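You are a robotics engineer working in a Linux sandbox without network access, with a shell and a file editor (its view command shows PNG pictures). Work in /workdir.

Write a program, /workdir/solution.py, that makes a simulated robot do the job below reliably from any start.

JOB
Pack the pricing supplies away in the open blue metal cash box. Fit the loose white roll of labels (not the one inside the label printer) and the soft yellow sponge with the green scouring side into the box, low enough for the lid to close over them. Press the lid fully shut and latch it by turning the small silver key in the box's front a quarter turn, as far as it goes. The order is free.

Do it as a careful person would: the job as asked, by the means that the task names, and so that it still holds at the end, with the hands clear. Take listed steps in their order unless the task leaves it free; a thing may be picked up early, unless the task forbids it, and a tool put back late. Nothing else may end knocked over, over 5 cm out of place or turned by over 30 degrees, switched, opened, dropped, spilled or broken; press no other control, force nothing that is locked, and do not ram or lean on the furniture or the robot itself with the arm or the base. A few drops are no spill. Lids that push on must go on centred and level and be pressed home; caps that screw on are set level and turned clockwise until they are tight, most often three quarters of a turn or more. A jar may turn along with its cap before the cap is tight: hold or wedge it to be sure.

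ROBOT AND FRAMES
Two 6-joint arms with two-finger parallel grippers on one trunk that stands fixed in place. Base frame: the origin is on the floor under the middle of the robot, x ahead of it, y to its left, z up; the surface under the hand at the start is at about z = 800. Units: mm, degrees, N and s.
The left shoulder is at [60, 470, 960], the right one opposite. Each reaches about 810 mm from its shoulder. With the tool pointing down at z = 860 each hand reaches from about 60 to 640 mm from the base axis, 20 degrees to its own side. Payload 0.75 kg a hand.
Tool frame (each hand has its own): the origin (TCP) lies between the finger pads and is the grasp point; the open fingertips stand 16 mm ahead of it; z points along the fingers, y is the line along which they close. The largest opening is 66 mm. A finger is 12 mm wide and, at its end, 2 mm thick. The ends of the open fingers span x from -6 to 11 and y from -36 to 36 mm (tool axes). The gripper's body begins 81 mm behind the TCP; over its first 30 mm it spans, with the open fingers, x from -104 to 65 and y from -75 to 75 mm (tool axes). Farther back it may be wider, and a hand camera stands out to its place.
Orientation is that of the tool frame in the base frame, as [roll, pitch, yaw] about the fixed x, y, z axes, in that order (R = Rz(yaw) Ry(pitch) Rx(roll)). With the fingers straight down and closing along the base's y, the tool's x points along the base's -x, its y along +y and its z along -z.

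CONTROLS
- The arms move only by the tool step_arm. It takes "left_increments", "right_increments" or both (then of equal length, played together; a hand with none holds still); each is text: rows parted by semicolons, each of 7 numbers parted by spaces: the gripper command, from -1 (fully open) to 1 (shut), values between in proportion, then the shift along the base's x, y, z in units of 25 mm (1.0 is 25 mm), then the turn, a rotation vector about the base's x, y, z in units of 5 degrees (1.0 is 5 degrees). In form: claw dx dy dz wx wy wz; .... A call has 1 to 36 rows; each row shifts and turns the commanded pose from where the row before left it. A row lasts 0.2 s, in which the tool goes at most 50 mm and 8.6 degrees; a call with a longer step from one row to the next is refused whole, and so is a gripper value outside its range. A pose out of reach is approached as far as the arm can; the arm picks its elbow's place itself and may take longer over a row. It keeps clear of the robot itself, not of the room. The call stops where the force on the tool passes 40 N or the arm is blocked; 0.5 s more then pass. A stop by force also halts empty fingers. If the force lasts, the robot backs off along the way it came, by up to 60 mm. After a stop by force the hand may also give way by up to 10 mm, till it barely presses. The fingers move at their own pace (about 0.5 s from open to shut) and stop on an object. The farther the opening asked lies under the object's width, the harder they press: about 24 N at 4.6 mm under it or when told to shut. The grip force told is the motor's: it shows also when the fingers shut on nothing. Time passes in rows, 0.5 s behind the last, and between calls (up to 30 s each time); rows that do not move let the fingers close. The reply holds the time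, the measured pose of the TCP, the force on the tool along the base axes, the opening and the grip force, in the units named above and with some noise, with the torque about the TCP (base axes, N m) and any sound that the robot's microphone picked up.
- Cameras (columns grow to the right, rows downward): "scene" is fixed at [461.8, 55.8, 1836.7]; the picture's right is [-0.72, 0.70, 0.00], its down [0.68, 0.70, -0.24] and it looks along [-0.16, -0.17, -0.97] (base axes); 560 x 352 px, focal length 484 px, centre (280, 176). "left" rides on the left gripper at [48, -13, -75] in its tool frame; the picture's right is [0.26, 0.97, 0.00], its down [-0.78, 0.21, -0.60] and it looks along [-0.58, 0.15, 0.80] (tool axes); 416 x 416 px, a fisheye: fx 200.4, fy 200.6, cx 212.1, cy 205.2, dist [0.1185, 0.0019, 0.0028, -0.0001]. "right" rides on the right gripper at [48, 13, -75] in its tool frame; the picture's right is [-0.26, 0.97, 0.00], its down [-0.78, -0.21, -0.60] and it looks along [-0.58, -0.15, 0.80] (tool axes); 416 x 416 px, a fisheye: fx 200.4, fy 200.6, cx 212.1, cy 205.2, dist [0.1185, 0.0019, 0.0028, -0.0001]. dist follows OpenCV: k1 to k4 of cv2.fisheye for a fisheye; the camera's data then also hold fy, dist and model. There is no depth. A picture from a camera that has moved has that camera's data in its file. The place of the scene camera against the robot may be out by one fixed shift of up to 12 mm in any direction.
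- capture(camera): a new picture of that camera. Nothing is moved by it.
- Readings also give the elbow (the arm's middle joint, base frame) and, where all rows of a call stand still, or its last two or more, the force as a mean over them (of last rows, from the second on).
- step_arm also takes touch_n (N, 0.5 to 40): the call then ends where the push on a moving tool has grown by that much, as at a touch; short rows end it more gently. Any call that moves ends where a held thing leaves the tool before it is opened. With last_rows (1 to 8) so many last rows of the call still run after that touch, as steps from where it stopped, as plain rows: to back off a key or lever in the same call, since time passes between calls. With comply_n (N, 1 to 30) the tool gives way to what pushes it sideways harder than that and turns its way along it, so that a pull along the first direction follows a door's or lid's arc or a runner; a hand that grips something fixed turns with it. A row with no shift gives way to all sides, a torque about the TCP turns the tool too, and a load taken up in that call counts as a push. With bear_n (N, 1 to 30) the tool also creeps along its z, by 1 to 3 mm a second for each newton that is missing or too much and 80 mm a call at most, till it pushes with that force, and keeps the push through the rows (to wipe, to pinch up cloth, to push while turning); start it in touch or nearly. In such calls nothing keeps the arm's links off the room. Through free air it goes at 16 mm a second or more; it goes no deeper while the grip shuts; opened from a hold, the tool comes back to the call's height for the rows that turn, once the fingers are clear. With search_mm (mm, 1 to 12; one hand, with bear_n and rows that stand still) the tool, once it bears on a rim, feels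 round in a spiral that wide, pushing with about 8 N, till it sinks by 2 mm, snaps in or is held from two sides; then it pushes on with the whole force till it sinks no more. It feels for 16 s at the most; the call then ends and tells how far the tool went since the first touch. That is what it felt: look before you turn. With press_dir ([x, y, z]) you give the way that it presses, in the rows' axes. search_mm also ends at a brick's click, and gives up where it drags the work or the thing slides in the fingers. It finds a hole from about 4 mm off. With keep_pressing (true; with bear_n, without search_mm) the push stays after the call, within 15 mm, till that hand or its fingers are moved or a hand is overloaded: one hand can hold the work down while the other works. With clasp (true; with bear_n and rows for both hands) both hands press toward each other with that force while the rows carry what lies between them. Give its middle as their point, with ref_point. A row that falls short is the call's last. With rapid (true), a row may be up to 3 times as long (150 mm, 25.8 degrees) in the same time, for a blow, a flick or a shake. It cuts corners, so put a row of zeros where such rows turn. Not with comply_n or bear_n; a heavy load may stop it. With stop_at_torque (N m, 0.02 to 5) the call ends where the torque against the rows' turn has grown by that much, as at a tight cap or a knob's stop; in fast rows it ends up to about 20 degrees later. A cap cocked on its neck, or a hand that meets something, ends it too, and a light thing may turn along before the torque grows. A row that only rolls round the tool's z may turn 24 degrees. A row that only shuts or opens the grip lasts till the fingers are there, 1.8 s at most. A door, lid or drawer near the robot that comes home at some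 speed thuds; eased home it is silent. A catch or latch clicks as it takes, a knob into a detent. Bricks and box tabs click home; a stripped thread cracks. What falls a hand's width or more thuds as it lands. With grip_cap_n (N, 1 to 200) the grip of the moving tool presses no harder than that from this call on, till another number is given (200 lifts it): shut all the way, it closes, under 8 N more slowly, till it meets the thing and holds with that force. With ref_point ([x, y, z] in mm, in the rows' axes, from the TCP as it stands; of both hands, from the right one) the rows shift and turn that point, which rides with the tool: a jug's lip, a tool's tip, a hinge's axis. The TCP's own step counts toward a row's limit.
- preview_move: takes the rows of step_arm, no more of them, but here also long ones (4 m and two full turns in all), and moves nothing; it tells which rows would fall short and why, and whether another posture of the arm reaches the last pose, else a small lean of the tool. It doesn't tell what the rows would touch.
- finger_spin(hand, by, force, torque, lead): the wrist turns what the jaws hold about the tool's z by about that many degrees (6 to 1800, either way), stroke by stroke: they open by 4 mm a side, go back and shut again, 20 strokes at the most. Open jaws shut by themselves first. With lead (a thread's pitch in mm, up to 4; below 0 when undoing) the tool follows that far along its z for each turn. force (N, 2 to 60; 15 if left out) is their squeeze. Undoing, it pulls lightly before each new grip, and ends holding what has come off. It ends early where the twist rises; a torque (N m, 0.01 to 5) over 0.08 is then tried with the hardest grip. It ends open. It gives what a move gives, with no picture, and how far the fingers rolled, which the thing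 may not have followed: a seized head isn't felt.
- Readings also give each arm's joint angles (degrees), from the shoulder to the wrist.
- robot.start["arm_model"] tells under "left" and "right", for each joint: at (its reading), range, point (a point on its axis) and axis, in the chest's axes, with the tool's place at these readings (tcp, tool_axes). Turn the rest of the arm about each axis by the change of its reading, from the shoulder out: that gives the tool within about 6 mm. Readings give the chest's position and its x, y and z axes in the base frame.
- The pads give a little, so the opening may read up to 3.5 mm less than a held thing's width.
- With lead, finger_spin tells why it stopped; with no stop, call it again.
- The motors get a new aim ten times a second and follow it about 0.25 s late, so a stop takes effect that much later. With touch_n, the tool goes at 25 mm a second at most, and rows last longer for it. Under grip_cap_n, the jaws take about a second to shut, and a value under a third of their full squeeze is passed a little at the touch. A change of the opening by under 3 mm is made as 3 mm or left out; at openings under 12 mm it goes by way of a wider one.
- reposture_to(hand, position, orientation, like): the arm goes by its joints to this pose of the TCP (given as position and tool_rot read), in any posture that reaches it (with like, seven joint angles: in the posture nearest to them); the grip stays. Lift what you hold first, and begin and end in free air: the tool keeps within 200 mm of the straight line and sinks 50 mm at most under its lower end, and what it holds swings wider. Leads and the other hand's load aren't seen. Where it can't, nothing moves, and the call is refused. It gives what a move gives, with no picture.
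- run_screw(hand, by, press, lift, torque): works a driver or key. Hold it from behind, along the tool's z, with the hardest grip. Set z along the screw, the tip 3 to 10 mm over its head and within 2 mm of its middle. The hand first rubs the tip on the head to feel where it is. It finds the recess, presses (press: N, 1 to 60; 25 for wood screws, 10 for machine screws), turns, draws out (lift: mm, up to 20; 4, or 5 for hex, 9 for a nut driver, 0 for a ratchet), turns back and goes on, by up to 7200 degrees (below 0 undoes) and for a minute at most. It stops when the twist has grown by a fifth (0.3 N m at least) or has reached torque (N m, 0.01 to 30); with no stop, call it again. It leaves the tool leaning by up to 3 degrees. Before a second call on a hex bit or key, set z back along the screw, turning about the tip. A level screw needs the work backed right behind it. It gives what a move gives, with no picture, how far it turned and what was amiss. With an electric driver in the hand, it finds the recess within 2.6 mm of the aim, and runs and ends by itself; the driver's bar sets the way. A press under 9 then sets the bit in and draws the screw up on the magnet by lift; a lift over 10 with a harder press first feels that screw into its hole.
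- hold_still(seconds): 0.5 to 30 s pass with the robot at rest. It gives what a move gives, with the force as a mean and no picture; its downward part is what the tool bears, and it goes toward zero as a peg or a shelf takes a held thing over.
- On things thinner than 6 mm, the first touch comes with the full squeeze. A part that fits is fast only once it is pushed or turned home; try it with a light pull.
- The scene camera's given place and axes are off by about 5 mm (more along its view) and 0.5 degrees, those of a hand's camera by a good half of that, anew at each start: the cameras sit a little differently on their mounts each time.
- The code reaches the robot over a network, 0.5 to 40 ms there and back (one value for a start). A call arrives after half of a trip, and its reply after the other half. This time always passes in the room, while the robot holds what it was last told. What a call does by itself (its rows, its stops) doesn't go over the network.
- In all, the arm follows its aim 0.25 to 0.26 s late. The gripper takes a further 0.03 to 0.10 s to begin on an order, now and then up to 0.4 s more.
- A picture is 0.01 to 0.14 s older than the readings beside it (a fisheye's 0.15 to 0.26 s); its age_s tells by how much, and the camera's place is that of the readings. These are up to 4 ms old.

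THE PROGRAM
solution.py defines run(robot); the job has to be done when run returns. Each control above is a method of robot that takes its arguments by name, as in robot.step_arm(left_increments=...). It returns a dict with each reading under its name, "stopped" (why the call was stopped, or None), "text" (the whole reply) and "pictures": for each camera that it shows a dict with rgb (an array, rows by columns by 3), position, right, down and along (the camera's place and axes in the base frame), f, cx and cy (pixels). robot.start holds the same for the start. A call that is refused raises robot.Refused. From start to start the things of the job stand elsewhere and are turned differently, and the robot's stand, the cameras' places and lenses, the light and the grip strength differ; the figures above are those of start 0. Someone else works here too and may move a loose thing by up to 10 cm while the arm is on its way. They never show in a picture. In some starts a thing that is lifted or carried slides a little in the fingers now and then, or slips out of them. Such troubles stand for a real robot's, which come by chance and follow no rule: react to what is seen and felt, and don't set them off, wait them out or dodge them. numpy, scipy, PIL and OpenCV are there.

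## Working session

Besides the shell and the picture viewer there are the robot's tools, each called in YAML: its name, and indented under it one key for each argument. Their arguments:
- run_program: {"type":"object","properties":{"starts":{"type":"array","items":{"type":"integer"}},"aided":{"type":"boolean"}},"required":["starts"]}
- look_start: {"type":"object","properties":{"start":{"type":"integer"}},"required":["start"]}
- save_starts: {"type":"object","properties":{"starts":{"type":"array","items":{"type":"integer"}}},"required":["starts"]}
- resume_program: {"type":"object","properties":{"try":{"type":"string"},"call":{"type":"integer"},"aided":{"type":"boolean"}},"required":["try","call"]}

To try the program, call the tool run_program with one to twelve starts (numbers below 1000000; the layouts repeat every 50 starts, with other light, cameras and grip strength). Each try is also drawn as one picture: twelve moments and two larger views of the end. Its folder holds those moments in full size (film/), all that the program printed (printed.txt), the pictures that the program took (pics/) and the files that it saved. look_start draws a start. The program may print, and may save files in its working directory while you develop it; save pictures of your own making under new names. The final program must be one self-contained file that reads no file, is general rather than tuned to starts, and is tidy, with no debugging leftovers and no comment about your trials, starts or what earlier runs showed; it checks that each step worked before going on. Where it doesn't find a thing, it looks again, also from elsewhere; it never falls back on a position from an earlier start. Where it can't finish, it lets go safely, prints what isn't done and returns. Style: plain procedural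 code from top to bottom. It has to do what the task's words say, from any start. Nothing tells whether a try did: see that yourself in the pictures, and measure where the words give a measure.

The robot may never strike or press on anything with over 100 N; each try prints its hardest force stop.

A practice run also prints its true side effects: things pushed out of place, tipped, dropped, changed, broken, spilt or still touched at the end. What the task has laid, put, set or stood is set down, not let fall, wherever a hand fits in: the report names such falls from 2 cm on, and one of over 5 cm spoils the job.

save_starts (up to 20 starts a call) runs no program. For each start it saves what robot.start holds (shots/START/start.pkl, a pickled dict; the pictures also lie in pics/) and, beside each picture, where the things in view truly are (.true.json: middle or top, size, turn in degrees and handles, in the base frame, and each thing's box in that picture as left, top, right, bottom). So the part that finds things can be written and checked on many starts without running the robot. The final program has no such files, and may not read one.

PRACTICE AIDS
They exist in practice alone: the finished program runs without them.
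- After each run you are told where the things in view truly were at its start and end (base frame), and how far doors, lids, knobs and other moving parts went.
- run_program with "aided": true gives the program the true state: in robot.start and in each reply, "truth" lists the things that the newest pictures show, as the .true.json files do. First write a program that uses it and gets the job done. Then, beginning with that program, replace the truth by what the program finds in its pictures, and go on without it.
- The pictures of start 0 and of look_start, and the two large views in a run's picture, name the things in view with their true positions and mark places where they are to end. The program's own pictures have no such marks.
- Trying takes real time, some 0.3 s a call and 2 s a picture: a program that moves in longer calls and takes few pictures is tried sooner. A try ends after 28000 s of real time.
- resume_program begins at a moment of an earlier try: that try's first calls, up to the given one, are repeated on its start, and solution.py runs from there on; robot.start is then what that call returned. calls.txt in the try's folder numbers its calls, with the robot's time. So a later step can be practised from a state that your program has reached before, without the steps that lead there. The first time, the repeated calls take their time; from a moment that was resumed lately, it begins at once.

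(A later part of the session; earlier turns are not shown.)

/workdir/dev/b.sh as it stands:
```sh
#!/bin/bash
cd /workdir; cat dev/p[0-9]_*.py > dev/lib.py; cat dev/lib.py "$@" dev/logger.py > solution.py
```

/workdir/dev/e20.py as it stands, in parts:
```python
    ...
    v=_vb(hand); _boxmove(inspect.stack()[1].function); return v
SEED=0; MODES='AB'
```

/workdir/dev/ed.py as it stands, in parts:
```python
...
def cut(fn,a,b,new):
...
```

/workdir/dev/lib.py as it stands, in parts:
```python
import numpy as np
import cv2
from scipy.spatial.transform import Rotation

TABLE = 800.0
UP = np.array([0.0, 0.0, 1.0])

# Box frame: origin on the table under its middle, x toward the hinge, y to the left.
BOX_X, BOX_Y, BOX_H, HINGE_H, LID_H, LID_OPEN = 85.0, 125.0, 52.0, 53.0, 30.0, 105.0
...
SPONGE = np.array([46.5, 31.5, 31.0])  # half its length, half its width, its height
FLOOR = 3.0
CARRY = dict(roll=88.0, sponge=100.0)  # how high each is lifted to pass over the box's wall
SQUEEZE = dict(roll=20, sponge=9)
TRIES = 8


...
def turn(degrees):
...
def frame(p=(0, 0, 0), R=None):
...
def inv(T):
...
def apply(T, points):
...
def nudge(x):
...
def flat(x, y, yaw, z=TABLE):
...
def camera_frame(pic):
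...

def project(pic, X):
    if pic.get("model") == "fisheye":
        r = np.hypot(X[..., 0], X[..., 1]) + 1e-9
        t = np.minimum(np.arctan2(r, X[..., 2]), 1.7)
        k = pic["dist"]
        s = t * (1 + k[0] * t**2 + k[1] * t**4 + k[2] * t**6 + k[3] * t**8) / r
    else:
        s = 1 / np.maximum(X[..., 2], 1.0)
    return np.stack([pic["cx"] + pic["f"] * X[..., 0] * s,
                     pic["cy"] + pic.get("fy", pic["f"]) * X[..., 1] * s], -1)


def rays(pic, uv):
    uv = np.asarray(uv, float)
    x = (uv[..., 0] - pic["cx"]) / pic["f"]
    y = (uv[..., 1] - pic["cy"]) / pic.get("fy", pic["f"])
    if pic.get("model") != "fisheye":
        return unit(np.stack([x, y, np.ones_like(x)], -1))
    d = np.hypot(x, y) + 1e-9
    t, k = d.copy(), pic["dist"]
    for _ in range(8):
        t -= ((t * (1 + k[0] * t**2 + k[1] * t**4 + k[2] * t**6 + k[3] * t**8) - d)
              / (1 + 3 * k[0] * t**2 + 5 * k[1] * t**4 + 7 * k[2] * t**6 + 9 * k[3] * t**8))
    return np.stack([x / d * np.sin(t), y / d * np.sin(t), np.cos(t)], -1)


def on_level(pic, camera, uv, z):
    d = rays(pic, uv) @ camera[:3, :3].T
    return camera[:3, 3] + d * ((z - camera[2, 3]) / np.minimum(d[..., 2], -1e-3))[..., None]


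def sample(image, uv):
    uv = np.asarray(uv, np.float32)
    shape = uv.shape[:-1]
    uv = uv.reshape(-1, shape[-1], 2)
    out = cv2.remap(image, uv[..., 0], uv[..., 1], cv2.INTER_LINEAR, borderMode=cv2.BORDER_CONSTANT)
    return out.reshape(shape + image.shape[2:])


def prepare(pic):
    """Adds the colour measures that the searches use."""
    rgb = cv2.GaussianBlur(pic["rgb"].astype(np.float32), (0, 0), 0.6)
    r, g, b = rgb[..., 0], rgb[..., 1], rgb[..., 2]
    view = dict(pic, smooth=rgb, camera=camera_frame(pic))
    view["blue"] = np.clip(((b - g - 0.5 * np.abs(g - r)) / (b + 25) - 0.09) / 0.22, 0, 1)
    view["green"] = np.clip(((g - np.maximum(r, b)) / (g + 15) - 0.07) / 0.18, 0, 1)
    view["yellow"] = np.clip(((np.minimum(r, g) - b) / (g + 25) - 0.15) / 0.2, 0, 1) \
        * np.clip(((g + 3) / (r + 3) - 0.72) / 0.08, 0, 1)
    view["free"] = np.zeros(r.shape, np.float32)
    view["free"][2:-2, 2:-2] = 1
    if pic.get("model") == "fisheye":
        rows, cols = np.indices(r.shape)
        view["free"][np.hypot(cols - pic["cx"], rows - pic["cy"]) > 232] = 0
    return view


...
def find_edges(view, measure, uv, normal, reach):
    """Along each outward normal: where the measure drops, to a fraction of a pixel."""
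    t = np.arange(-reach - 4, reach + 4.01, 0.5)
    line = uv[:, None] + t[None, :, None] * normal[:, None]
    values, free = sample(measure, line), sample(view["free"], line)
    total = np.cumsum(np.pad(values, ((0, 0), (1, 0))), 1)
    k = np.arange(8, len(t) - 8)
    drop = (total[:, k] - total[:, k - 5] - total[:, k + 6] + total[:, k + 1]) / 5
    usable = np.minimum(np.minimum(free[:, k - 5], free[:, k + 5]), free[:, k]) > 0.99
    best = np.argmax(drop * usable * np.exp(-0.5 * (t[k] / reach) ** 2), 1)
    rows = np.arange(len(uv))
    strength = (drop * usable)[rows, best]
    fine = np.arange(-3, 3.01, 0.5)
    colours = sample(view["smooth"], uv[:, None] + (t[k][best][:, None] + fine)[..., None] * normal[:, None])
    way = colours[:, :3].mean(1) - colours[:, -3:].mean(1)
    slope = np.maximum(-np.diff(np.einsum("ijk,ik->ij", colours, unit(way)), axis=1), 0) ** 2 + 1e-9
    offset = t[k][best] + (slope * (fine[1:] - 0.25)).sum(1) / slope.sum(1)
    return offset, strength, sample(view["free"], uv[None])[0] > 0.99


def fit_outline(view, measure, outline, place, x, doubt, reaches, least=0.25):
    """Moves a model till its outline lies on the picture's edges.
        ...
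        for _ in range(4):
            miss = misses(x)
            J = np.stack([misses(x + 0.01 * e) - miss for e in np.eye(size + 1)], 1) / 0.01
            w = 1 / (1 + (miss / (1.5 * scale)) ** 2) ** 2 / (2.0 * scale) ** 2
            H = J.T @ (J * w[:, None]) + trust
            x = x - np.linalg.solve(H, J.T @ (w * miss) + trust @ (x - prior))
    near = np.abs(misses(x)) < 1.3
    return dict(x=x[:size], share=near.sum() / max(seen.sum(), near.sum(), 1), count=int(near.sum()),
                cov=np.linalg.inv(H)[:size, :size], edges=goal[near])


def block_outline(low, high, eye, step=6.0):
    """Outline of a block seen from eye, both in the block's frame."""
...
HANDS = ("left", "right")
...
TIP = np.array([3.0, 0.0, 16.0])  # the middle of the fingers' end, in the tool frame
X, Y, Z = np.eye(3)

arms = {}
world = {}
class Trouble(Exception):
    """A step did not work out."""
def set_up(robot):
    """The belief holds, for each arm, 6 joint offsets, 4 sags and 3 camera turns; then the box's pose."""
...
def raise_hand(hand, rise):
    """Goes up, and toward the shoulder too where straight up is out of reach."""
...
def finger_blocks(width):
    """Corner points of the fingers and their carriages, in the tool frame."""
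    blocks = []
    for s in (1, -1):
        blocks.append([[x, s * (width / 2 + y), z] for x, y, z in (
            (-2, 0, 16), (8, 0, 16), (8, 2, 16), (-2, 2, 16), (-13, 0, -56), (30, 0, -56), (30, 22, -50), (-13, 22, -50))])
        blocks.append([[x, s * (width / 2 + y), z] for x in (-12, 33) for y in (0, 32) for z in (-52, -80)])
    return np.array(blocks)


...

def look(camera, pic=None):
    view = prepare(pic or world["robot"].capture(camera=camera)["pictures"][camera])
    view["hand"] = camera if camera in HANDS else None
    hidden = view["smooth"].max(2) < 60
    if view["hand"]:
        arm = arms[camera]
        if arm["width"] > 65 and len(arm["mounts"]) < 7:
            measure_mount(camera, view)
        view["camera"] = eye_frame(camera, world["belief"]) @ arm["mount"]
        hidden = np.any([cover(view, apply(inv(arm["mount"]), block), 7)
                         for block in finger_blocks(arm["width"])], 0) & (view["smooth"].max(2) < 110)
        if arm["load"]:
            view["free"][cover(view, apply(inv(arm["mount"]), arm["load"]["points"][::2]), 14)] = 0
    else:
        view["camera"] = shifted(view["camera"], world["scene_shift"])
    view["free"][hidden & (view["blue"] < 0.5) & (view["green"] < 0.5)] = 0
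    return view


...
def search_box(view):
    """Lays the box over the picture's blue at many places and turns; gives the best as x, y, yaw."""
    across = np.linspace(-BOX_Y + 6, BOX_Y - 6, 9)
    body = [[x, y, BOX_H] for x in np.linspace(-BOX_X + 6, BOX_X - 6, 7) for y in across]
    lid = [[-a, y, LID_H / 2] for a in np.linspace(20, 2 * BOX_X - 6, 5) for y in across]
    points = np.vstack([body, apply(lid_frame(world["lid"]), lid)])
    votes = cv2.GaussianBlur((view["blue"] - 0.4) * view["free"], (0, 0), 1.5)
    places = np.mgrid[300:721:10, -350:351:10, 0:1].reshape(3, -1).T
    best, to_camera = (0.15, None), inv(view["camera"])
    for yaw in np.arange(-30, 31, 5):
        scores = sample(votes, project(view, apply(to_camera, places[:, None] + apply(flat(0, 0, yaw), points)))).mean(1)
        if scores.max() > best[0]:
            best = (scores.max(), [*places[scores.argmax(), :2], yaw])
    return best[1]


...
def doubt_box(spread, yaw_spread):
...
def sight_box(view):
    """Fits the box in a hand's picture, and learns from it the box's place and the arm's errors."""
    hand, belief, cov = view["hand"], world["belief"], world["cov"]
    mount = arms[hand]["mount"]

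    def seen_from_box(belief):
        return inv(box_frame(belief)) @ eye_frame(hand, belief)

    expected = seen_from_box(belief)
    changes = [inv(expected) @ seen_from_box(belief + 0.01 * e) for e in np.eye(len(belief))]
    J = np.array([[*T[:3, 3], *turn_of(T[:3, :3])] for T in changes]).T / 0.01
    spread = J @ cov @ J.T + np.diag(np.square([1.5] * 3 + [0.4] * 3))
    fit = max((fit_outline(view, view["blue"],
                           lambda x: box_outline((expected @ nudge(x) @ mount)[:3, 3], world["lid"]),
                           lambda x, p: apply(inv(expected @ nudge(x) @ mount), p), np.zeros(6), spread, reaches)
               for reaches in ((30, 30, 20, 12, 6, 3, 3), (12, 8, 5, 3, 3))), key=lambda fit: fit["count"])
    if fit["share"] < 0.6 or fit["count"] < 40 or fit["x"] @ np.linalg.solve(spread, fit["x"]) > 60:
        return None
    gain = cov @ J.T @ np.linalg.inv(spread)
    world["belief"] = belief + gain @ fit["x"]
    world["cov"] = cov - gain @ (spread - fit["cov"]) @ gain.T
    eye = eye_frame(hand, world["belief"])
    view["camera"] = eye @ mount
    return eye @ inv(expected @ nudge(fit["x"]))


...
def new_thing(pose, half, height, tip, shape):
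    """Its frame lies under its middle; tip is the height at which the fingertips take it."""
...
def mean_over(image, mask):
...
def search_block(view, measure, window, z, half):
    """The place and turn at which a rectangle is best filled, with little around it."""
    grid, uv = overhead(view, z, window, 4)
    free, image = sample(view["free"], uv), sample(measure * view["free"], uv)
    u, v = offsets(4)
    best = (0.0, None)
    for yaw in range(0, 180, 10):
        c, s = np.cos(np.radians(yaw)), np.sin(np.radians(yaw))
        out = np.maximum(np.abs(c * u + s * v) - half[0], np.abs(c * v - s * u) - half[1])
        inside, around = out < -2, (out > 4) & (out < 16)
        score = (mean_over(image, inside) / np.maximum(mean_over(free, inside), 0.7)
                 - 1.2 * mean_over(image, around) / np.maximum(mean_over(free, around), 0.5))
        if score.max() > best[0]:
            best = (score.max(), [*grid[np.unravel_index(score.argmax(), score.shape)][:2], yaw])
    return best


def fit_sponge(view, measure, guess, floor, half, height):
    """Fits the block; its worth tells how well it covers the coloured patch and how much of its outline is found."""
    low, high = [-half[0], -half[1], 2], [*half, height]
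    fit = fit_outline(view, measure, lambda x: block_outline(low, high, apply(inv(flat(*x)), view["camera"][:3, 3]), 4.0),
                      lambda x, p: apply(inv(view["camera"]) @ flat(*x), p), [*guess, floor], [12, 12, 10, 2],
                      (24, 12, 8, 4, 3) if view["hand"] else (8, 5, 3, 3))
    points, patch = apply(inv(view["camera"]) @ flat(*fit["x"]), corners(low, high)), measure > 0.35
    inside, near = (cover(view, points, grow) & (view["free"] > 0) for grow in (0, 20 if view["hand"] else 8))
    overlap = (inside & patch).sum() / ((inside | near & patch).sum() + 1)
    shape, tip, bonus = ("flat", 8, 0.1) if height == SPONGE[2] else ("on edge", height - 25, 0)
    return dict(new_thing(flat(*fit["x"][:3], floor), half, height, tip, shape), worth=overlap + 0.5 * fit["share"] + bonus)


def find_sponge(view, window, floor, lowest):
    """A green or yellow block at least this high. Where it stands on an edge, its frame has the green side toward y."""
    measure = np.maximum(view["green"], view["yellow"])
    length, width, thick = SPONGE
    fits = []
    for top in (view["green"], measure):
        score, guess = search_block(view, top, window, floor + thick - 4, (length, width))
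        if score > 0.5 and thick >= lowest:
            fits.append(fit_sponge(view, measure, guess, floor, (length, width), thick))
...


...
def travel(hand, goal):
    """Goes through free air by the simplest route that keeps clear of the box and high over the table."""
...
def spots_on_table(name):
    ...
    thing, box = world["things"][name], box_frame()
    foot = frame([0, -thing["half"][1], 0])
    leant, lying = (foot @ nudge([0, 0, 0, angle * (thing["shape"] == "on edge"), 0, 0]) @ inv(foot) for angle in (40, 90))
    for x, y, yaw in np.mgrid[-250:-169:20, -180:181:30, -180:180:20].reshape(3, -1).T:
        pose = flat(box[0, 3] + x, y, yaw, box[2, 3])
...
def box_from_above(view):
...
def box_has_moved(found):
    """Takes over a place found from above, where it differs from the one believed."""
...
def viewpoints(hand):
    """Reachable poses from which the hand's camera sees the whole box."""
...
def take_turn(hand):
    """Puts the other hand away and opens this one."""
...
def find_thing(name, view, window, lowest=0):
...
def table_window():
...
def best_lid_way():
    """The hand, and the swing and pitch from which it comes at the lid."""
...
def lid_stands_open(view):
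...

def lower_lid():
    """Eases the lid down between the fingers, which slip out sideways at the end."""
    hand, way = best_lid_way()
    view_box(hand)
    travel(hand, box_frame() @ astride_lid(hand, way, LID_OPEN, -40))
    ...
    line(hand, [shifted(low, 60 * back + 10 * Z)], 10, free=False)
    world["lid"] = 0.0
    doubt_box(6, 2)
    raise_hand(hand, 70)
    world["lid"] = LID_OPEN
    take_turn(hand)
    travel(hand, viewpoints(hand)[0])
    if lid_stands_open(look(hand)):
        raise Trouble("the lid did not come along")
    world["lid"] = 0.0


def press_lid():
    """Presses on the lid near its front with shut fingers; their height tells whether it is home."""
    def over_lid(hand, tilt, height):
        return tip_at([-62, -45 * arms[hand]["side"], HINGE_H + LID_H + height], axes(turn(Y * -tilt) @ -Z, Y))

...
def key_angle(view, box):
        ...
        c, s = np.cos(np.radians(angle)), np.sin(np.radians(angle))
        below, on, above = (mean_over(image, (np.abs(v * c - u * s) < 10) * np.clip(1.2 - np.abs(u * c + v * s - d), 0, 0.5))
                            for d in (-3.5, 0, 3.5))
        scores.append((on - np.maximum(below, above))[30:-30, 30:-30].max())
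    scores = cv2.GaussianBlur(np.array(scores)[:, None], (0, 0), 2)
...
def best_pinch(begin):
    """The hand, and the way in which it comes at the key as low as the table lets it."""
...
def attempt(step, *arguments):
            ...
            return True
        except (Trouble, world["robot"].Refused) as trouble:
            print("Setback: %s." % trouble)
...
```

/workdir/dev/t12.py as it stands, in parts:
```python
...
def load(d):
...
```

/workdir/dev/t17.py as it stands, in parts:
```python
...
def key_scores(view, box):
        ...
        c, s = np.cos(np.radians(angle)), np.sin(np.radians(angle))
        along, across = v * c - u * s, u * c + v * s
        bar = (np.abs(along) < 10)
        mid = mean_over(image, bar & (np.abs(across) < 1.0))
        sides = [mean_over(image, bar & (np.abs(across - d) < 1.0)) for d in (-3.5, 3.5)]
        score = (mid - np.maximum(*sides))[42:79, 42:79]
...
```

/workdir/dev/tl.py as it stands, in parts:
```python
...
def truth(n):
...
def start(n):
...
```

run_program:
  starts: [72,73,75]
  aided: true

```text
start 72: the program ran to its end; ended at 369 s after 206 calls; force stops 0; side effects: none; picture: runs/048_start72/film.png
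truly, at the start (base frame, mm): label roll middle [424.0, -252.0, 831.0], turned 44.0 degrees; cash box top [565.0, 125.0, 803.0], turned -93.0 degrees; sponge middle [379.0, 261.0, 816.0]; cash box lid middle [688.0, 119.0, 933.0], turned to 105.0 degrees (shut 0.0, open 105.0); cash box key middle [468.0, 135.0, 826.0], turned to -0.0 degrees (shut 0.0, open 90.0); rubber stamp middle [530.0, -180.0, 839.0], turned -90.0 degrees; cash box middle [558.0, 126.0, 828.0], turned -93.0 degrees; stock card middle [540.0, 320.0, 800.0], turned -90.0 degrees
truly, at the end (base frame, mm): label roll middle [543.0, 65.0, 835.0], turned 23.0 degrees; cash box lid middle [554.0, 124.0, 876.0], turned to -0.0 degrees (shut 0.0, open 105.0); cash box key middle [468.0, 132.0, 832.0], turned to 90.0 degrees (shut 0.0, open 90.0); measuring jug middle [530.0, -560.0, 872.0], turned 10.0 degrees; stock card middle [540.0, 320.0, 800.0], turned -90.0 degrees; spray bottle trigger middle [513.0, 714.0, 1025.0], turned to -0.0 degrees (shut 0.0, open 20.0); power slider middle [601.0, -479.0, 856.0], slid to 0.0 (shut 0.0, open 16.0); print key middle [612.0, -416.0, 852.0], slid to -0.0 (shut 0.0, open 3.0); rubber stamp middle [530.0, -180.0, 839.0], turned -90.0 degrees; clear key middle [612.0, -448.0, 852.0], slid to -0.0 (shut 0.0, open 3.0); spray bottle middle [525.0, 680.0, 935.0], turned -70.0 degrees
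truly, parts that move: cash box lid turns from 0 (shut) to 105 (open) degrees: 105 at the start, -0 to 105 on the way, -0 at the end; cash box key turns from 0 (shut) to 90 (open) degrees: -0 at the start, -0 to 90 on the way, 90 at the end; spray bottle trigger turns from 0 (shut) to 20 (open) degrees: -0 at the start, -0 to -0 on the way, -0 at the end; print key slides from 0 (shut) to 3 (open) mm: -0 at the start, -0 to -0 on the way, -0 at the end; clear key slides from 0 (shut) to 3 (open) mm: -0 at the start, -0 to -0 on the way, -0 at the end; power slider slides from 0 (shut) to 16 (open) mm: 0 at the start, 0 to 0 on the way, 0 at the end; label station lid turns from 0 (shut) to 105 (open) degrees: -0 at the start, -0 to -0 on the way, -0 at the end
Setback: the sponge is not where it was.
Setback: the sponge did not come up.
Setback: the roll is not where it was.
Setback: the right arm was stopped: stopped in row 11 (right hand): the held thing left the tool; the commanded pose is now the measured one.
The roll and the sponge are in the box, the lid is shut and the key is turned.

start 73: the program ran to its end; ended at 354 s after 188 calls; force stops 3, the hardest at 40 N; side effects: none; picture: runs/048_start73/film.png
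truly, at the start (base frame, mm): label roll middle [433.0, -232.0, 831.0], turned 170.0 degrees; cash box top [528.0, -50.0, 803.0], turned -90.0 degrees; sponge middle [506.0, 279.0, 816.0]; cash box lid middle [651.0, -50.0, 933.0], turned to 105.0 degrees (shut 0.0, open 105.0); cash box key middle [431.0, -46.0, 826.0], turned to -0.0 degrees (shut 0.0, open 90.0); cash box middle [520.0, -50.0, 828.0], turned -90.0 degrees
truly, at the end (base frame, mm): cash box lid middle [516.0, -49.0, 876.0], turned to -0.0 degrees (shut 0.0, open 105.0); cash box key middle [430.0, -47.0, 832.0], turned to 90.0 degrees (shut 0.0, open 90.0); spray bottle middle [575.0, 530.0, 935.0], turned -70.0 degrees; rubber stamp middle [580.0, -330.0, 839.0], turned -90.0 degrees
truly, parts that move: cash box lid turns from 0 (shut) to 105 (open) degrees: 105 at the start, -0 to 105 on the way, -0 at the end; cash box key turns from 0 (shut) to 90 (open) degrees: -0 at the start, -0 to 90 on the way, 90 at the end; spray bottle trigger turns from 0 (shut) to 20 (open) degrees: -0 at the start, -0 to -0 on the way, -0 at the end; label station lid turns from 0 (shut) to 105 (open) degrees: -0 at the start, -0 to -0 on the way, -0 at the end; power slider slides from 0 (shut) to 16 (open) mm: 0 at the start, 0 to 0 on the way, 0 at the end
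Setback: the fingers shut beside the sponge.
Setback: the fingers did not go down beside the roll.
The roll and the sponge are in the box, the lid is shut and the key is turned.

start 75: the program ran to its end; ended at 337 s after 182 calls; force stops 0; side effects: none; picture: runs/048_start75/film.png
truly, at the start (base frame, mm): label roll middle [315.0, -129.0, 831.0], turned 92.0 degrees; cash box top [478.0, 50.0, 803.0], turned -90.0 degrees; sponge middle [410.0, 427.0, 816.0]; cash box lid middle [601.0, 50.0, 933.0], turned to 105.0 degrees (shut 0.0, open 105.0); cash box key middle [381.0, 54.0, 826.0], turned to -0.0 degrees (shut 0.0, open 90.0); cash box middle [471.0, 50.0, 828.0], turned -90.0 degrees; stock card middle [540.0, 270.0, 800.0], turned -90.0 degrees; rubber stamp middle [530.0, -230.0, 839.0], turned -90.0 degrees
truly, at the end (base frame, mm): label roll middle [487.0, -25.0, 835.0], turned 110.0 degrees; cash box lid middle [469.0, 48.0, 876.0], turned to -0.0 degrees (shut 0.0, open 105.0); cash box key middle [383.0, 50.0, 832.0], turned to 90.0 degrees (shut 0.0, open 90.0); spray bottle middle [525.0, 630.0, 935.0], turned -70.0 degrees; measuring jug middle [530.0, -610.0, 872.0], turned 10.0 degrees; stock card middle [540.0, 270.0, 800.0], turned -90.0 degrees; rubber stamp middle [530.0, -230.0, 839.0], turned -90.0 degrees; print key middle [612.0, -466.0, 852.0], slid to -0.0 (shut 0.0, open 3.0); power slider middle [601.0, -529.0, 856.0], slid to 0.0 (shut 0.0, open 16.0); clear key middle [612.0, -498.0, 852.0], slid to -0.0 (shut 0.0, open 3.0)
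truly, parts that move: cash box lid turns from 0 (shut) to 105 (open) degrees: 105 at the start, -0 to 105 on the way, -0 at the end; cash box key turns from 0 (shut) to 90 (open) degrees: -0 at the start, -0 to 90 on the way, 90 at the end; spray bottle trigger turns from 0 (shut) to 20 (open) degrees: -0 at the start, -0 to -0 on the way, -0 at the end; print key slides from 0 (shut) to 3 (open) mm: -0 at the start, -0 to -0 on the way, -0 at the end; power slider slides from 0 (shut) to 16 (open) mm: 0 at the start, 0 to 0 on the way, 0 at the end; clear key slides from 0 (shut) to 3 (open) mm: -0 at the start, -0 to -0 on the way, -0 at the end; label station lid turns from 0 (shut) to 105 (open) degrees: -0 at the start, -0 to -0 on the way, -0 at the end
Setback: the sponge is not where it was.
Setback: the sponge has slipped out.
Setback: the roll is not as it was.
Setback: the fingers did not go down beside the roll.
The roll and the sponge are in the box, the lid is shut and the key is turned.
```

```bash
cd /workdir; python dev/s.py 048 | cut -c1-620; sed -i "s/MODES='AB'/MODES='C'/" dev/e20.py; dev/b.sh dev/e20.py
```

```text
048_start72 #27!INJ A [-7. 90.  0.] s:l #30!the sponge is not where it was s:l #45!INJ B [36. 20.  0.] w30.1/6.5 #51 STOP  row 6 left : held thing left tool;  #51!the sponge did not come up s:l w13.1/7.3 #83!INJ A [ 90. -30.   0.] r:r~ #87!the roll is not where it was r:r~ #103!INJ B [18.  2.  0.] #109 STOP  row 11 right : held thing left tool #109!the right arm was stopped: stopped in row 11 (righ r:r~ #133nobox r:l #174thud K0/-0.0 (l,(36,0,1)) K90/90.0  t=369 cpu 38 R(543,65,835) S(578,156,820) B(558,124,828) L-0.0 K90.0
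048_start73 #27!INJ A [-11. -38.   0.] s:l~ #35!INJ B [  9. -28.   0.] w0.0/4.4 #40!the fingers shut beside the sponge s:l~ w18.5/5.8 s:r w15.5/5.9 #95!INJ A [ -9. -35.   0.] r:r #106!INJ B [-12.  20.   0.] #109 STOP  row 12 right : force on tool passed #109!the fingers did not go down beside the roll r:r #129nobox #132 STOP  row 2 right : force on tool passed  #133 STOP  row 2 right : force on tool passed  #150thud K0/-0.0 (l,(36,0,1)) K90/90.0  t=354 cpu 26 R(533,21,835) S(536,-84,820) B(520,-49,828) L-0.0 K90.0
048_start75 #27!INJ A [ 38. -55.   0.] s:l #31!the sponge is not where it was s:l #44!INJ B [44.  7.  0.] w13.8/5.7 #56!the sponge has slipped out s:l w26.2/5.3 #89!INJ A [ 13. -75.   0.] r:r #93noroll/right #93!the roll is not as it was r:l #106!INJ B [26. -0.  0.] #109!the fingers did not go down beside the roll r:l #134nobox #150thud K0/-0.0 (l,(36,0,1)) K90/90.0  t=337 cpu 24 R(487,-25,835) S(488,85,820) B(473,48,828) L-0.0 K90.0
```

run_program:
  starts: [76,78,79]
  aided: true

```text
start 76: the program ran to its end; ended at 295 s after 150 calls; force stops 0; side effects: none; picture: runs/049_start76/film.png
truly, at the start (base frame, mm): label roll middle [376.0, -270.0, 831.0], turned 75.0 degrees; cash box top [530.0, 71.0, 803.0], turned -92.0 degrees; sponge middle [496.0, 387.0, 816.0]; cash box lid middle [653.0, 67.0, 933.0], turned to 105.0 degrees (shut 0.0, open 105.0); cash box key middle [433.0, 78.0, 826.0], turned to -0.0 degrees (shut 0.0, open 90.0); cash box middle [523.0, 71.0, 828.0], turned -92.0 degrees; stock card middle [540.0, 270.0, 800.0], turned -90.0 degrees; rubber stamp middle [530.0, -230.0, 839.0], turned -90.0 degrees
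truly, at the end (base frame, mm): label roll middle [516.0, 24.0, 835.0], turned -2.0 degrees; cash box lid middle [519.0, 71.0, 876.0], turned to -0.0 degrees (shut 0.0, open 105.0); cash box key middle [433.0, 76.0, 832.0], turned to 90.0 degrees (shut 0.0, open 90.0); spray bottle trigger middle [513.0, 664.0, 1025.0], turned to -0.0 degrees (shut 0.0, open 20.0); spray bottle middle [525.0, 630.0, 935.0], turned -70.0 degrees; measuring jug middle [530.0, -610.0, 872.0], turned 10.0 degrees; rubber stamp middle [530.0, -230.0, 839.0], turned -90.0 degrees; stock card middle [540.0, 270.0, 800.0], turned -90.0 degrees; print key middle [612.0, -466.0, 852.0], slid to -0.0 (shut 0.0, open 3.0); power slider middle [601.0, -529.0, 856.0], slid to 0.0 (shut 0.0, open 16.0); clear key middle [612.0, -498.0, 852.0], slid to -0.0 (shut 0.0, open 3.0)
truly, parts that move: cash box lid turns from 0 (shut) to 105 (open) degrees: 105 at the start, -0 to 105 on the way, -0 at the end; cash box key turns from 0 (shut) to 90 (open) degrees: -0 at the start, -0 to 90 on the way, 90 at the end; spray bottle trigger turns from 0 (shut) to 20 (open) degrees: -0 at the start, -0 to -0 on the way, -0 at the end; print key slides from 0 (shut) to 3 (open) mm: -0 at the start, -0 to -0 on the way, -0 at the end; power slider slides from 0 (shut) to 16 (open) mm: 0 at the start, 0 to 0 on the way, 0 at the end; clear key slides from 0 (shut) to 3 (open) mm: -0 at the start, -0 to -0 on the way, -0 at the end; label station lid turns from 0 (shut) to 105 (open) degrees: -0 at the start, -0 to -0 on the way, -0 at the end
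Setback: the box has been moved.
Setback: the box has been moved.
Setback: the box has been moved.
Setback: the box has been moved.
The roll and the sponge are in the box, the lid is shut and the key is turned.

start 78: the program ran to its end; ended at 322 s after 159 calls; force stops 0; side effects: none; picture: runs/049_start78/film.png
truly, at the start (base frame, mm): label roll middle [416.0, -153.0, 831.0], turned 135.0 degrees; cash box top [528.0, 50.0, 803.0], turned -90.0 degrees; sponge middle [355.0, 267.0, 816.0]; cash box lid middle [651.0, 50.0, 933.0], turned to 105.0 degrees (shut 0.0, open 105.0); cash box key middle [431.0, 54.0, 826.0], turned to -0.0 degrees (shut 0.0, open 90.0); cash box middle [521.0, 50.0, 828.0], turned -90.0 degrees; stock card middle [590.0, 270.0, 800.0], turned -90.0 degrees; rubber stamp middle [580.0, -230.0, 839.0], turned -90.0 degrees
truly, at the end (base frame, mm): label roll middle [516.0, -7.0, 835.0], turned 105.0 degrees; cash box lid middle [517.0, 50.0, 876.0], turned to -0.0 degrees (shut 0.0, open 105.0); cash box key middle [431.0, 52.0, 832.0], turned to 90.0 degrees (shut 0.0, open 90.0); spray bottle middle [575.0, 630.0, 935.0], turned -70.0 degrees
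truly, parts that move: cash box lid turns from 0 (shut) to 105 (open) degrees: 105 at the start, -0 to 105 on the way, -0 at the end; cash box key turns from 0 (shut) to 90 (open) degrees: -0 at the start, -0 to 90 on the way, 90 at the end; spray bottle trigger turns from 0 (shut) to 20 (open) degrees: -0 at the start, -0 to -0 on the way, -0 at the end; print key slides from 0 (shut) to 3 (open) mm: -0 at the start, -0 to -0 on the way, -0 at the end; label station lid turns from 0 (shut) to 105 (open) degrees: -0 at the start, -0 to -0 on the way, -0 at the end; clear key slides from 0 (shut) to 3 (open) mm: -0 at the start, -0 to -0 on the way, -0 at the end; power slider slides from 0 (shut) to 16 (open) mm: 0 at the start, 0 to 0 on the way, 0 at the end
Setback: the box has been moved.
Setback: the box has been moved.
Setback: the box has been moved.
Setback: the box has been moved.
Setback: the box has been moved.
The roll and the sponge are in the box, the lid is shut and the key is turned.

start 79: the program ran to its end; ended at 293 s after 151 calls; force stops 0; side effects: none; picture: runs/049_start79/film.png
truly, at the start (base frame, mm): label roll middle [449.0, -285.0, 831.0], turned 125.0 degrees; cash box top [478.0, 0.0, 803.0], turned -90.0 degrees; sponge middle [447.0, 273.0, 816.0]; cash box lid middle [601.0, 0.0, 933.0], turned to 105.0 degrees (shut 0.0, open 105.0); cash box key middle [381.0, 4.0, 826.0], turned to -0.0 degrees (shut 0.0, open 90.0); cash box middle [471.0, 0.0, 828.0], turned -90.0 degrees; rubber stamp middle [530.0, -280.0, 839.0], turned -90.0 degrees; stock card middle [540.0, 220.0, 800.0], turned -90.0 degrees
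truly, at the end (base frame, mm): label roll middle [467.0, -69.0, 835.0], turned -162.0 degrees; cash box lid middle [467.0, 2.0, 876.0], turned to -0.0 degrees (shut 0.0, open 105.0); cash box key middle [381.0, 5.0, 832.0], turned to 90.0 degrees (shut 0.0, open 90.0); spray bottle trigger middle [512.0, 614.0, 1025.0], turned to -0.0 degrees (shut 0.0, open 20.0); spray bottle middle [525.0, 580.0, 935.0], turned -70.0 degrees; rubber stamp middle [530.0, -280.0, 839.0], turned -90.0 degrees; measuring jug middle [530.0, -660.0, 872.0], turned 10.0 degrees; print key middle [612.0, -516.0, 852.0], slid to -0.0 (shut 0.0, open 3.0); stock card middle [540.0, 220.0, 800.0], turned -90.0 degrees
truly, parts that move: cash box lid turns from 0 (shut) to 105 (open) degrees: 105 at the start, -0 to 105 on the way, -0 at the end; cash box key turns from 0 (shut) to 90 (open) degrees: -0 at the start, -0 to 90 on the way, 90 at the end; spray bottle trigger turns from 0 (shut) to 20 (open) degrees: -0 at the start, -0 to -0 on the way, -0 at the end; print key slides from 0 (shut) to 3 (open) mm: -0 at the start, -0 to -0 on the way, -0 at the end; clear key slides from 0 (shut) to 3 (open) mm: -0 at the start, -0 to -0 on the way, -0 at the end; power slider slides from 0 (shut) to 16 (open) mm: 0 at the start, 0 to 0 on the way, 0 at the end; label station lid turns from 0 (shut) to 105 (open) degrees: -0 at the start, -0 to -0 on the way, -0 at the end
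Setback: the box has been moved.
Setback: the box has been moved.
Setback: the box has been moved.
Setback: the box has been moved.
The roll and the sponge are in the box, the lid is shut and the key is turned.
```

```bash
cd /workdir; dev/b.sh; cat > dev/lint.py <<'EOF'
import ast,collections,sys
src=open('/workdir/dev/lib.py').read(); t=ast.parse(src)
for i,l in enumerate(src.split('\n'),1):
    if len(l)>120 or l!=l.rstrip(): print('long',i,len(l),l.strip()[:70])
top={n.name for n in t.body if isinstance(n,(ast.FunctionDef,ast.ClassDef))}|{x.id for n in t.body if isinstance(n,ast.Assign) for tg in n.targets for x in ast.walk(tg) if isinstance(x,ast.Name)}
loads=collections.Counter(x.id for x in ast.walk(t) if isinstance(x,ast.Name) and isinstance(x.ctx,ast.Load))
print('unused top',[n for n in top if not loads[n]])
import builtins
for f in t.body:
    if isinstance(f,ast.FunctionDef):
        st={x.id for x in ast.walk(f) if isinstance(x,ast.Name) and isinstance(x.ctx,ast.Store)}|{a.arg for x in ast.walk(f) if isinstance(x,ast.arguments) for a in x.args+[y for y in (x.vararg,x.kwarg) if y]}|{x.name for x in ast.walk(f) if isinstance(x,(ast.FunctionDef,ast.ExceptHandler)) and x is not f and x.name}
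        ld={x.id for x in ast.walk(f) if isinstance(x,ast.Name) and isinstance(x.ctx,ast.Load)}
        if st-ld-{'_'}: print(f.name,'unused',st-ld-{'_'})
        if st&top: print(f.name,'shadows',st&top)
        u=ld-st-top-set(dir(builtins))-{'np','cv2','Rotation'}
        if u: print(f.name,'UNDEFINED',u)
import re
keys=collections.Counter(re.findall(r'\["([a-z_ ]+)"\]',src))
for k in set(re.findall(r'[(, ]([a-z_]+)=',' '.join(re.findall(r'(?:dict|update)\(.*(?:\n {8,}.*)*',src)))):
    if not keys[k]: print('key?',k,end='; ')
print(len(src.split('\n')),'lines')
EOF
python dev/lint.py; cd dev; python - <<'EOF'
from tl import *
import lib
start(1); world['lid']=0
for b in (0,20,45,70,88): print(b,best_pinch(b))
EOF
```

```text
long 515 123 (-2, 0, 16), (8, 0, 16), (8, 2, 16), (-2, 2, 16), (-13, 0, -56), (30, 
long 559 121 scores = sample(votes, project(view, apply(to_camera, places[:, None] 
long 722 122 fit = fit_outline(view, measure, lambda x: block_outline(low, high, ap
long 729 124 return dict(new_thing(flat(*fit["x"][:3], floor), half, height, tip, s
long 951 123 leant, lying = (foot @ nudge([0, 0, 0, angle * (thing["shape"] == "on 
long 1365 125 below, on, above = (mean_over(image, (np.abs(v * c - u * s) < 10) * np
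unused top ['run', 'on_level', 'UP']
project shadows {'X'}
find_edges shadows {'line'}
search_block shadows {'around'}
key? roll; key? sponge; key? edges; 1491 lines
0 ('left', [36, 0, 1])
20 ('left', [36, 0, 1])
45 ('left', [36, 0, 1])
70 ('left', [36, 0, 1])
88 ('left', [36, 0, 1])
```

```bash
cd /workdir/dev; python - <<'EOF'
from ed import cut
def sub(f,a,b,n=1):
    s=open(f).read(); assert s.count(a)==n,(f,a,s.count(a)); open(f,'w').write(s.replace(a,b))
sub('p1_core.py','''import numpy as np
import cv2
''','''"""Packs the sponge and the label roll into the cash box, shuts its lid and turns its key.

The scene's camera finds the things, and the hands' cameras refine each place before the fingers go there.
Every view of the box also corrects the arms' joint errors. Poses are 4 x 4 matrices, in mm and degrees.
"""
import cv2
import numpy as np
''')
sub('p1_core.py','''UP = np.array([0.0, 0.0, 1.0])
''','''X, Y, Z = np.eye(3)
''')
sub('p2_arm.py','''X, Y, Z = np.eye(3)
''','')
sub('p1_core.py','''FLOOR = 3.0
''','''FLOOR = 3.0  # the box's floor over the table
''')
sub('p1_core.py','''SQUEEZE = dict(roll=20, sponge=9)
TRIES = 8
''','''SQUEEZE = dict(roll=20, sponge=9)  # N
TRIES = 8  # for each step of the job
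''')
cut('p1_core.py','def on_level','def sample','')
cut('p1_core.py','def project','def rays','''def project(pic, points):
    """Pixels of points given in the camera frame."""
    x, y, z = points[..., 0], points[..., 1], points[..., 2]
    if pic.get("model") == "fisheye":
        r = np.hypot(x, y) + 1e-9
        t = np.minimum(np.arctan2(r, z), 1.7)
        k = pic["dist"]
        s = t * (1 + k[0] * t**2 + k[1] * t**4 + k[2] * t**6 + k[3] * t**8) / r
    else:
        s = 1 / np.maximum(z, 1.0)
    return np.stack([pic["cx"] + pic["f"] * x * s, pic["cy"] + pic.get("fy", pic["f"]) * y * s], -1)


''')
cut('p1_core.py','def rays','def sample','')
sub('p1_core.py','''    line = uv[:, None] + t[None, :, None] * normal[:, None]
    values, free = sample(measure, line), sample(view["free"], line)''','''    probes = uv[:, None] + t[None, :, None] * normal[:, None]
    values, free = sample(measure, probes), sample(view["free"], probes)''')
sub('p1_core.py',', edges=goal[near])',')')
sub('p1_core.py','''    """Adds the colour measures that the searches use."""''','''    """Adds the colour measures that the searches use; "free" marks the pixels that they may rely on."""''')
sub('p3_see.py','''        blocks.append([[x, s * (width / 2 + y), z] for x, y, z in (
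            (-2, 0, 16), (8, 0, 16), (8, 2, 16), (-2, 2, 16), (-13, 0, -56), (30, 0, -56), (30, 22, -50), (-13, 22, -50))])
''','''        blocks.append([[x, s * (width / 2 + y), z] for x, y, z in (
            (-2, 0, 16), (8, 0, 16), (8, 2, 16), (-2, 2, 16),
            (-13, 0, -56), (30, 0, -56), (30, 22, -50), (-13, 22, -50))])
''')
sub('p3_see.py','''        scores = sample(votes, project(view, apply(to_camera, places[:, None] + apply(flat(0, 0, yaw), points)))).mean(1)
''','''        laid = places[:, None] + apply(flat(0, 0, yaw), points)
        scores = sample(votes, project(view, apply(to_camera, laid))).mean(1)
''')
sub('p3_see.py','''def look(camera, pic=None):
''','''def look(camera, pic=None):
    """A picture with its camera's corrected pose, and with the robot and its load masked out."""
''')
sub('p3_see.py','''    """Fits the box in a hand's picture, and learns from it the box's place and the arm's errors."""''','''    """Fits the box in a hand's picture, and learns from it the box's place and the arm's errors.

    Gives the box's pose as this hand has it, or None where the picture doesn't show it well enough.
    """''')
sub('p4_things.py','''        inside, around = out < -2, (out > 4) & (out < 16)''','''        inside, border = out < -2, (out > 4) & (out < 16)''')
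sub('p4_things.py','''mean_over(image, around) / np.maximum(mean_over(free, around), 0.5))''','''mean_over(image, border) / np.maximum(mean_over(free, border), 0.5))''')
sub('p4_things.py','''    fit = fit_outline(view, measure, lambda x: block_outline(low, high, apply(inv(flat(*x)), view["camera"][:3, 3]), 4.0),
''','''    eye = view["camera"][:3, 3]
    fit = fit_outline(view, measure, lambda x: block_outline(low, high, apply(inv(flat(*x)), eye), 4.0),
''')
sub('p4_things.py','''    return dict(new_thing(flat(*fit["x"][:3], floor), half, height, tip, shape), worth=overlap + 0.5 * fit["share"] + bonus)''',
'''    sponge = new_thing(flat(*fit["x"][:3], floor), half, height, tip, shape)
    return dict(sponge, worth=overlap + 0.5 * fit["share"] + bonus)''')
sub('p4_things.py','''    """A green or yellow block at least this high. Where it stands on an edge, its frame has the green side toward y."""''','''    """A green or yellow block at least this high. On edge, its frame has the green side toward y."""''')
sub('p5_plan.py','''    foot = frame([0, -thing["half"][1], 0])
    leant, lying = (foot @ nudge([0, 0, 0, angle * (thing["shape"] == "on edge"), 0, 0]) @ inv(foot) for angle in (40, 90))
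''','''    foot, on_edge = frame([0, -thing["half"][1], 0]), thing["shape"] == "on edge"
    leant, lying = (foot @ frame(R=turn(X * angle * on_edge)) @ inv(foot) for angle in (40, 90))
''')
sub('p9_key.py','''        below, on, above = (mean_over(image, (np.abs(v * c - u * s) < 10) * np.clip(1.2 - np.abs(u * c + v * s - d), 0, 0.5))
                            for d in (-3.5, 0, 3.5))
''','''        along, across = v * c - u * s, u * c + v * s
        below, on, above = (mean_over(image, (np.abs(along) < 10) * np.clip(1.2 - np.abs(across - d), 0, 0.5))
                            for d in (-3.5, 0, 3.5))
''')
sub('p8_lid.py','''def lower_lid():
    """Eases the lid down between the fingers, which slip out sideways at the end."""
    hand, way = best_lid_way()
''','''def ease_lid_down(hand, way):
    """Leads the lid down between the fingers, which slip out sideways at the end."""
''')
sub('p8_lid.py','''    world["lid"] = 0.0
    doubt_box(6, 2)
    raise_hand(hand, 70)
    world["lid"] = LID_OPEN
    take_turn(hand)
    travel(hand, viewpoints(hand)[0])
    if lid_stands_open(look(hand)):
        raise Trouble("the lid did not come along")
    world["lid"] = 0.0
''','''    world["lid"] = 0.0
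    doubt_box(6, 2)
    raise_hand(hand, 70)


def lower_lid():
    hand, way = best_lid_way()
    if world["lid"] == LID_OPEN:
        ease_lid_down(hand, way)
    take_turn(hand)
    travel(hand, viewpoints(hand)[0])
    if lid_stands_open(look(hand)):
        world["lid"] = LID_OPEN
        raise Trouble("the lid did not come along")
''')
sub('p9_run.py','''        except (Trouble, world["robot"].Refused) as trouble:''','''        except (Trouble, ValueError, world["robot"].Refused) as trouble:''')
EOF
cd ..; dev/b.sh; python dev/lint.py; sed -n 1,25p dev/lib.py
```

```text
unused top ['run']
key? roll; key? sponge; 1490 lines
"""Packs the sponge and the label roll into the cash box, shuts its lid and turns its key.

The scene's camera finds the things, and the hands' cameras refine each place before the fingers go there.
Every view of the box also corrects the arms' joint errors. Poses are 4 x 4 matrices, in mm and degrees.
"""
import cv2
import numpy as np
from scipy.spatial.transform import Rotation

TABLE = 800.0
X, Y, Z = np.eye(3)

# Box frame: origin on the table under its middle, x toward the hinge, y to the left.
BOX_X, BOX_Y, BOX_H, HINGE_H, LID_H, LID_OPEN = 85.0, 125.0, 52.0, 53.0, 30.0, 105.0
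KEY = np.array([-108.0, 0.0, 27.0])
KEY_END = 116.0  # the hand rolls past the key's stop by the play of its grip
ROLL_R, ROLL_H, CORE_R = 29.0, 62.0, 12.0
SPONGE = np.array([46.5, 31.5, 31.0])  # half its length, half its width, its height
FLOOR = 3.0  # the box's floor over the table
CARRY = dict(roll=88.0, sponge=100.0)  # how high each is lifted to pass over the box's wall
SQUEEZE = dict(roll=20, sponge=9)  # N
TRIES = 8  # for each step of the job


# ---------------------------------------------------------------- geometry
```

save_starts:
  starts: [100,101,102,103,104,105,106,107,108,109,110,111,112,113,114,115,116,117,118,119]

```text
shots/100: start.pkl, pics/000_scene.true.json, pics/000_right.true.json, pics/000_left.true.json
shots/101: start.pkl, pics/000_scene.true.json, pics/000_right.true.json, pics/000_left.true.json
shots/102: start.pkl, pics/000_scene.true.json, pics/000_right.true.json, pics/000_left.true.json
shots/103: start.pkl, pics/000_scene.true.json, pics/000_right.true.json, pics/000_left.true.json
shots/104: start.pkl, pics/000_scene.true.json, pics/000_right.true.json, pics/000_left.true.json
shots/105: start.pkl, pics/000_scene.true.json, pics/000_right.true.json, pics/000_left.true.json
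shots/106: start.pkl, pics/000_scene.true.json, pics/000_right.true.json, pics/000_left.true.json
shots/107: start.pkl, pics/000_scene.true.json, pics/000_right.true.json, pics/000_left.true.json
shots/108: start.pkl, pics/000_scene.true.json, pics/000_right.true.json, pics/000_left.true.json
shots/109: start.pkl, pics/000_scene.true.json, pics/000_right.true.json, pics/000_left.true.json
shots/110: start.pkl, pics/000_scene.true.json, pics/000_right.true.json, pics/000_left.true.json
shots/111: start.pkl, pics/000_scene.true.json, pics/000_right.true.json, pics/000_left.true.json
shots/112: start.pkl, pics/000_scene.true.json, pics/000_right.true.json, pics/000_left.true.json
shots/113: start.pkl, pics/000_scene.true.json, pics/000_right.true.json, pics/000_left.true.json
shots/114: start.pkl, pics/000_scene.true.json, pics/000_right.true.json, pics/000_left.true.json
shots/115: start.pkl, pics/000_scene.true.json, pics/000_right.true.json, pics/000_left.true.json
shots/116: start.pkl, pics/000_scene.true.json, pics/000_right.true.json, pics/000_left.true.json
shots/117: start.pkl, pics/000_scene.true.json, pics/000_right.true.json, pics/000_left.true.json
shots/118: start.pkl, pics/000_scene.true.json, pics/000_right.true.json, pics/000_left.true.json
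shots/119: start.pkl, pics/000_scene.true.json, pics/000_right.true.json, pics/000_left.true.json
```

save_starts:
  starts: [120,121,122,123,124,125,126,127,128,129,150,152,154,157,166,168,172,173,176,178]

```text
shots/120: start.pkl, pics/000_scene.true.json, pics/000_right.true.json, pics/000_left.true.json
shots/121: start.pkl, pics/000_scene.true.json, pics/000_right.true.json, pics/000_left.true.json
shots/122: start.pkl, pics/000_scene.true.json, pics/000_right.true.json, pics/000_left.true.json
shots/123: start.pkl, pics/000_scene.true.json, pics/000_right.true.json, pics/000_left.true.json
shots/124: start.pkl, pics/000_scene.true.json, pics/000_right.true.json, pics/000_left.true.json
shots/125: start.pkl, pics/000_scene.true.json, pics/000_right.true.json, pics/000_left.true.json
shots/126: start.pkl, pics/000_scene.true.json, pics/000_right.true.json, pics/000_left.true.json
shots/127: start.pkl, pics/000_scene.true.json, pics/000_right.true.json, pics/000_left.true.json
shots/128: start.pkl, pics/000_scene.true.json, pics/000_right.true.json, pics/000_left.true.json
shots/129: start.pkl, pics/000_scene.true.json, pics/000_right.true.json, pics/000_left.true.json
shots/150: start.pkl, pics/000_scene.true.json, pics/000_right.true.json, pics/000_left.true.json
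shots/152: start.pkl, pics/000_scene.true.json, pics/000_right.true.json, pics/000_left.true.json
shots/154: start.pkl, pics/000_scene.true.json, pics/000_right.true.json, pics/000_left.true.json
shots/157: start.pkl, pics/000_scene.true.json, pics/000_right.true.json, pics/000_left.true.json
shots/166: start.pkl, pics/000_scene.true.json, pics/000_right.true.json, pics/000_left.true.json
shots/168: start.pkl, pics/000_scene.true.json, pics/000_right.true.json, pics/000_left.true.json
shots/172: start.pkl, pics/000_scene.true.json, pics/000_right.true.json, pics/000_left.true.json
shots/173: start.pkl, pics/000_scene.true.json, pics/000_right.true.json, pics/000_left.true.json
shots/176: start.pkl, pics/000_scene.true.json, pics/000_right.true.json, pics/000_left.true.json
shots/178: start.pkl, pics/000_scene.true.json, pics/000_right.true.json, pics/000_left.true.json
```

```bash
cd /workdir/dev; cat tl.py
```

```text
import sys,pickle,json; sys.path.insert(0,'/workdir/dev')
from lib import *
np.set_printoptions(precision=1,suppress=True,linewidth=200)
def truth(n):
    T={}
    for c in ('scene','left','right'):
        for t in json.load(open('/workdir/shots/%d/pics/000_%s.true.json'%(n,c)))['things']: T[t['name']+('_top' if 'top' in t else '')]=t
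    return T
def start(n):
    class R: start=pickle.load(open('/workdir/shots/%d/start.pkl'%n,'rb'))
    set_up(R); T=truth(n); world['belief'][26:29]=box_from_above(look('scene',R.start['pictures']['scene']))[:3] if 'cash box' not in T else [*T['cash box']['centre'][:2],T['cash box']['yaw']+90]
    return T
```

```bash
cd /workdir/dev; cat > t33.py <<'EOF'
from tl import *
import lib
for n in map(int,sys.argv[1:]):
    T={**truth(n%50),**truth(n)}
    class R: start=pickle.load(open('/workdir/shots/%d/start.pkl'%n,'rb'))
    set_up(R); v=look('scene',R.start['pictures']['scene']); b=box_from_above(v)
    for h in HANDS: look(h,R.start['pictures'][h])
    o=[]
    if not all(len(arms[h]['mounts']) for h in HANDS): o.append('nomount')
    if b is None: print(n,'NOBOX'); continue
    box_has_moved(b); world['belief'][29]=b[3]-800
    if 'cash box' in T:
        e=b[:2]-T['cash box']['centre'][:2]-[7,0]
        if np.abs(e).max()>14: o.append('box%s'%e.round())
    seen={t['name'] for t in json.load(open('/workdir/shots/%d/pics/000_scene.true.json'%n))['things'] if t.get('centre',[0])[0]<690}
    for name,tn in (('roll','label roll'),('sponge','sponge')):
        t=find_thing(name,v,table_window())
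        if t is None: o.append('no%s%s'%(name,'(VISIBLE)' if tn in seen else ''))
        else:
            e=t['pose'][:2,3]-T[tn]['centre'][:2]
            if np.abs(e).max()>16 or t['shape'] not in('round','flat'): o.append('BAD %s %s %s %s %.2f'%(name,t['shape'],e.round(),tn in seen,t.get('worth',0)))
    print(n,*o,end=' | ',flush=True)
EOF
python t33.py $(seq 100 119) > /tmp/a.txt 2>&1 & python t33.py $(seq 120 129) 150 152 154 157 166 168 172 173 176 178 > /tmp/b.txt 2>&1; wait; cat /tmp/a.txt /tmp/b.txt
```

```text
100 | 101 | 102 | 103 box[-15.  -4.] | 104 box[14. -8.] BAD roll round [16. -7.] True 0.00 BAD sponge flat [26. -6.] True 1.48 | 105 | 106 | 107 | 108 | 109 | 110 | 111 BAD roll round [  5. -19.] True 0.00 | 112 box[ 4. 14.] BAD sponge flat [10. 21.] True 1.38 | 113 box[-5. 14.] BAD sponge flat [ 1. 18.] True 1.51 | 114 | 115 box[-21.   4.] BAD roll round [-16.   5.] True 0.00 | 116 BAD roll round [17.  0.] True 0.00 | 117 box[-21.   7.] BAD sponge flat [-17.  11.] True 1.35 | 118 | 119 box[-18.   1.] | 120 | 121 noroll(VISIBLE) | 122 | 123 box[-17.  -8.] | 124 box[-16.  -7.] | 125 | 126 | 127 box[-20.  -8.] noroll(VISIBLE) BAD sponge flat [-17.  -6.] True 1.33 | 128 box[-13.  15.] | 129 box[-16.  20.] BAD roll round [-9. 19.] True 0.00 BAD sponge flat [-11.  21.] True 1.35 | 150 noroll(VISIBLE) | 152 | 154 noroll(VISIBLE) | 157 box[-20.   2.] | 166 BAD sponge flat [-7. 16.] True 1.27 | 168 box[ -2. -18.] BAD roll round [ -1. -18.] True 0.00 | 172 | 173 | 176 box[-15.  -3.] | 178 | 
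```

```bash
cd /workdir/dev; python - <<'EOF'
from tl import *
ims=[]
for n in (121,127,150,154):
    S=pickle.load(open('/workdir/shots/%d/start.pkl'%n,'rb')); p=S['pictures']['scene']; c=truth(n)['label roll']['centre']
    u,v=project(p,apply(inv(camera_frame(p)),np.array(c))).astype(int)
    im=cv2.copyMakeBorder(p['rgb'][...,::-1].copy(),50,50,50,50,0)[v:v+100,u:u+100]; ims.append(cv2.resize(im,None,fx=2.5,fy=2.5,interpolation=cv2.INTER_CUBIC))
cv2.imwrite('a.png',np.hstack(ims))
EOF
```

```text
(no output)
```

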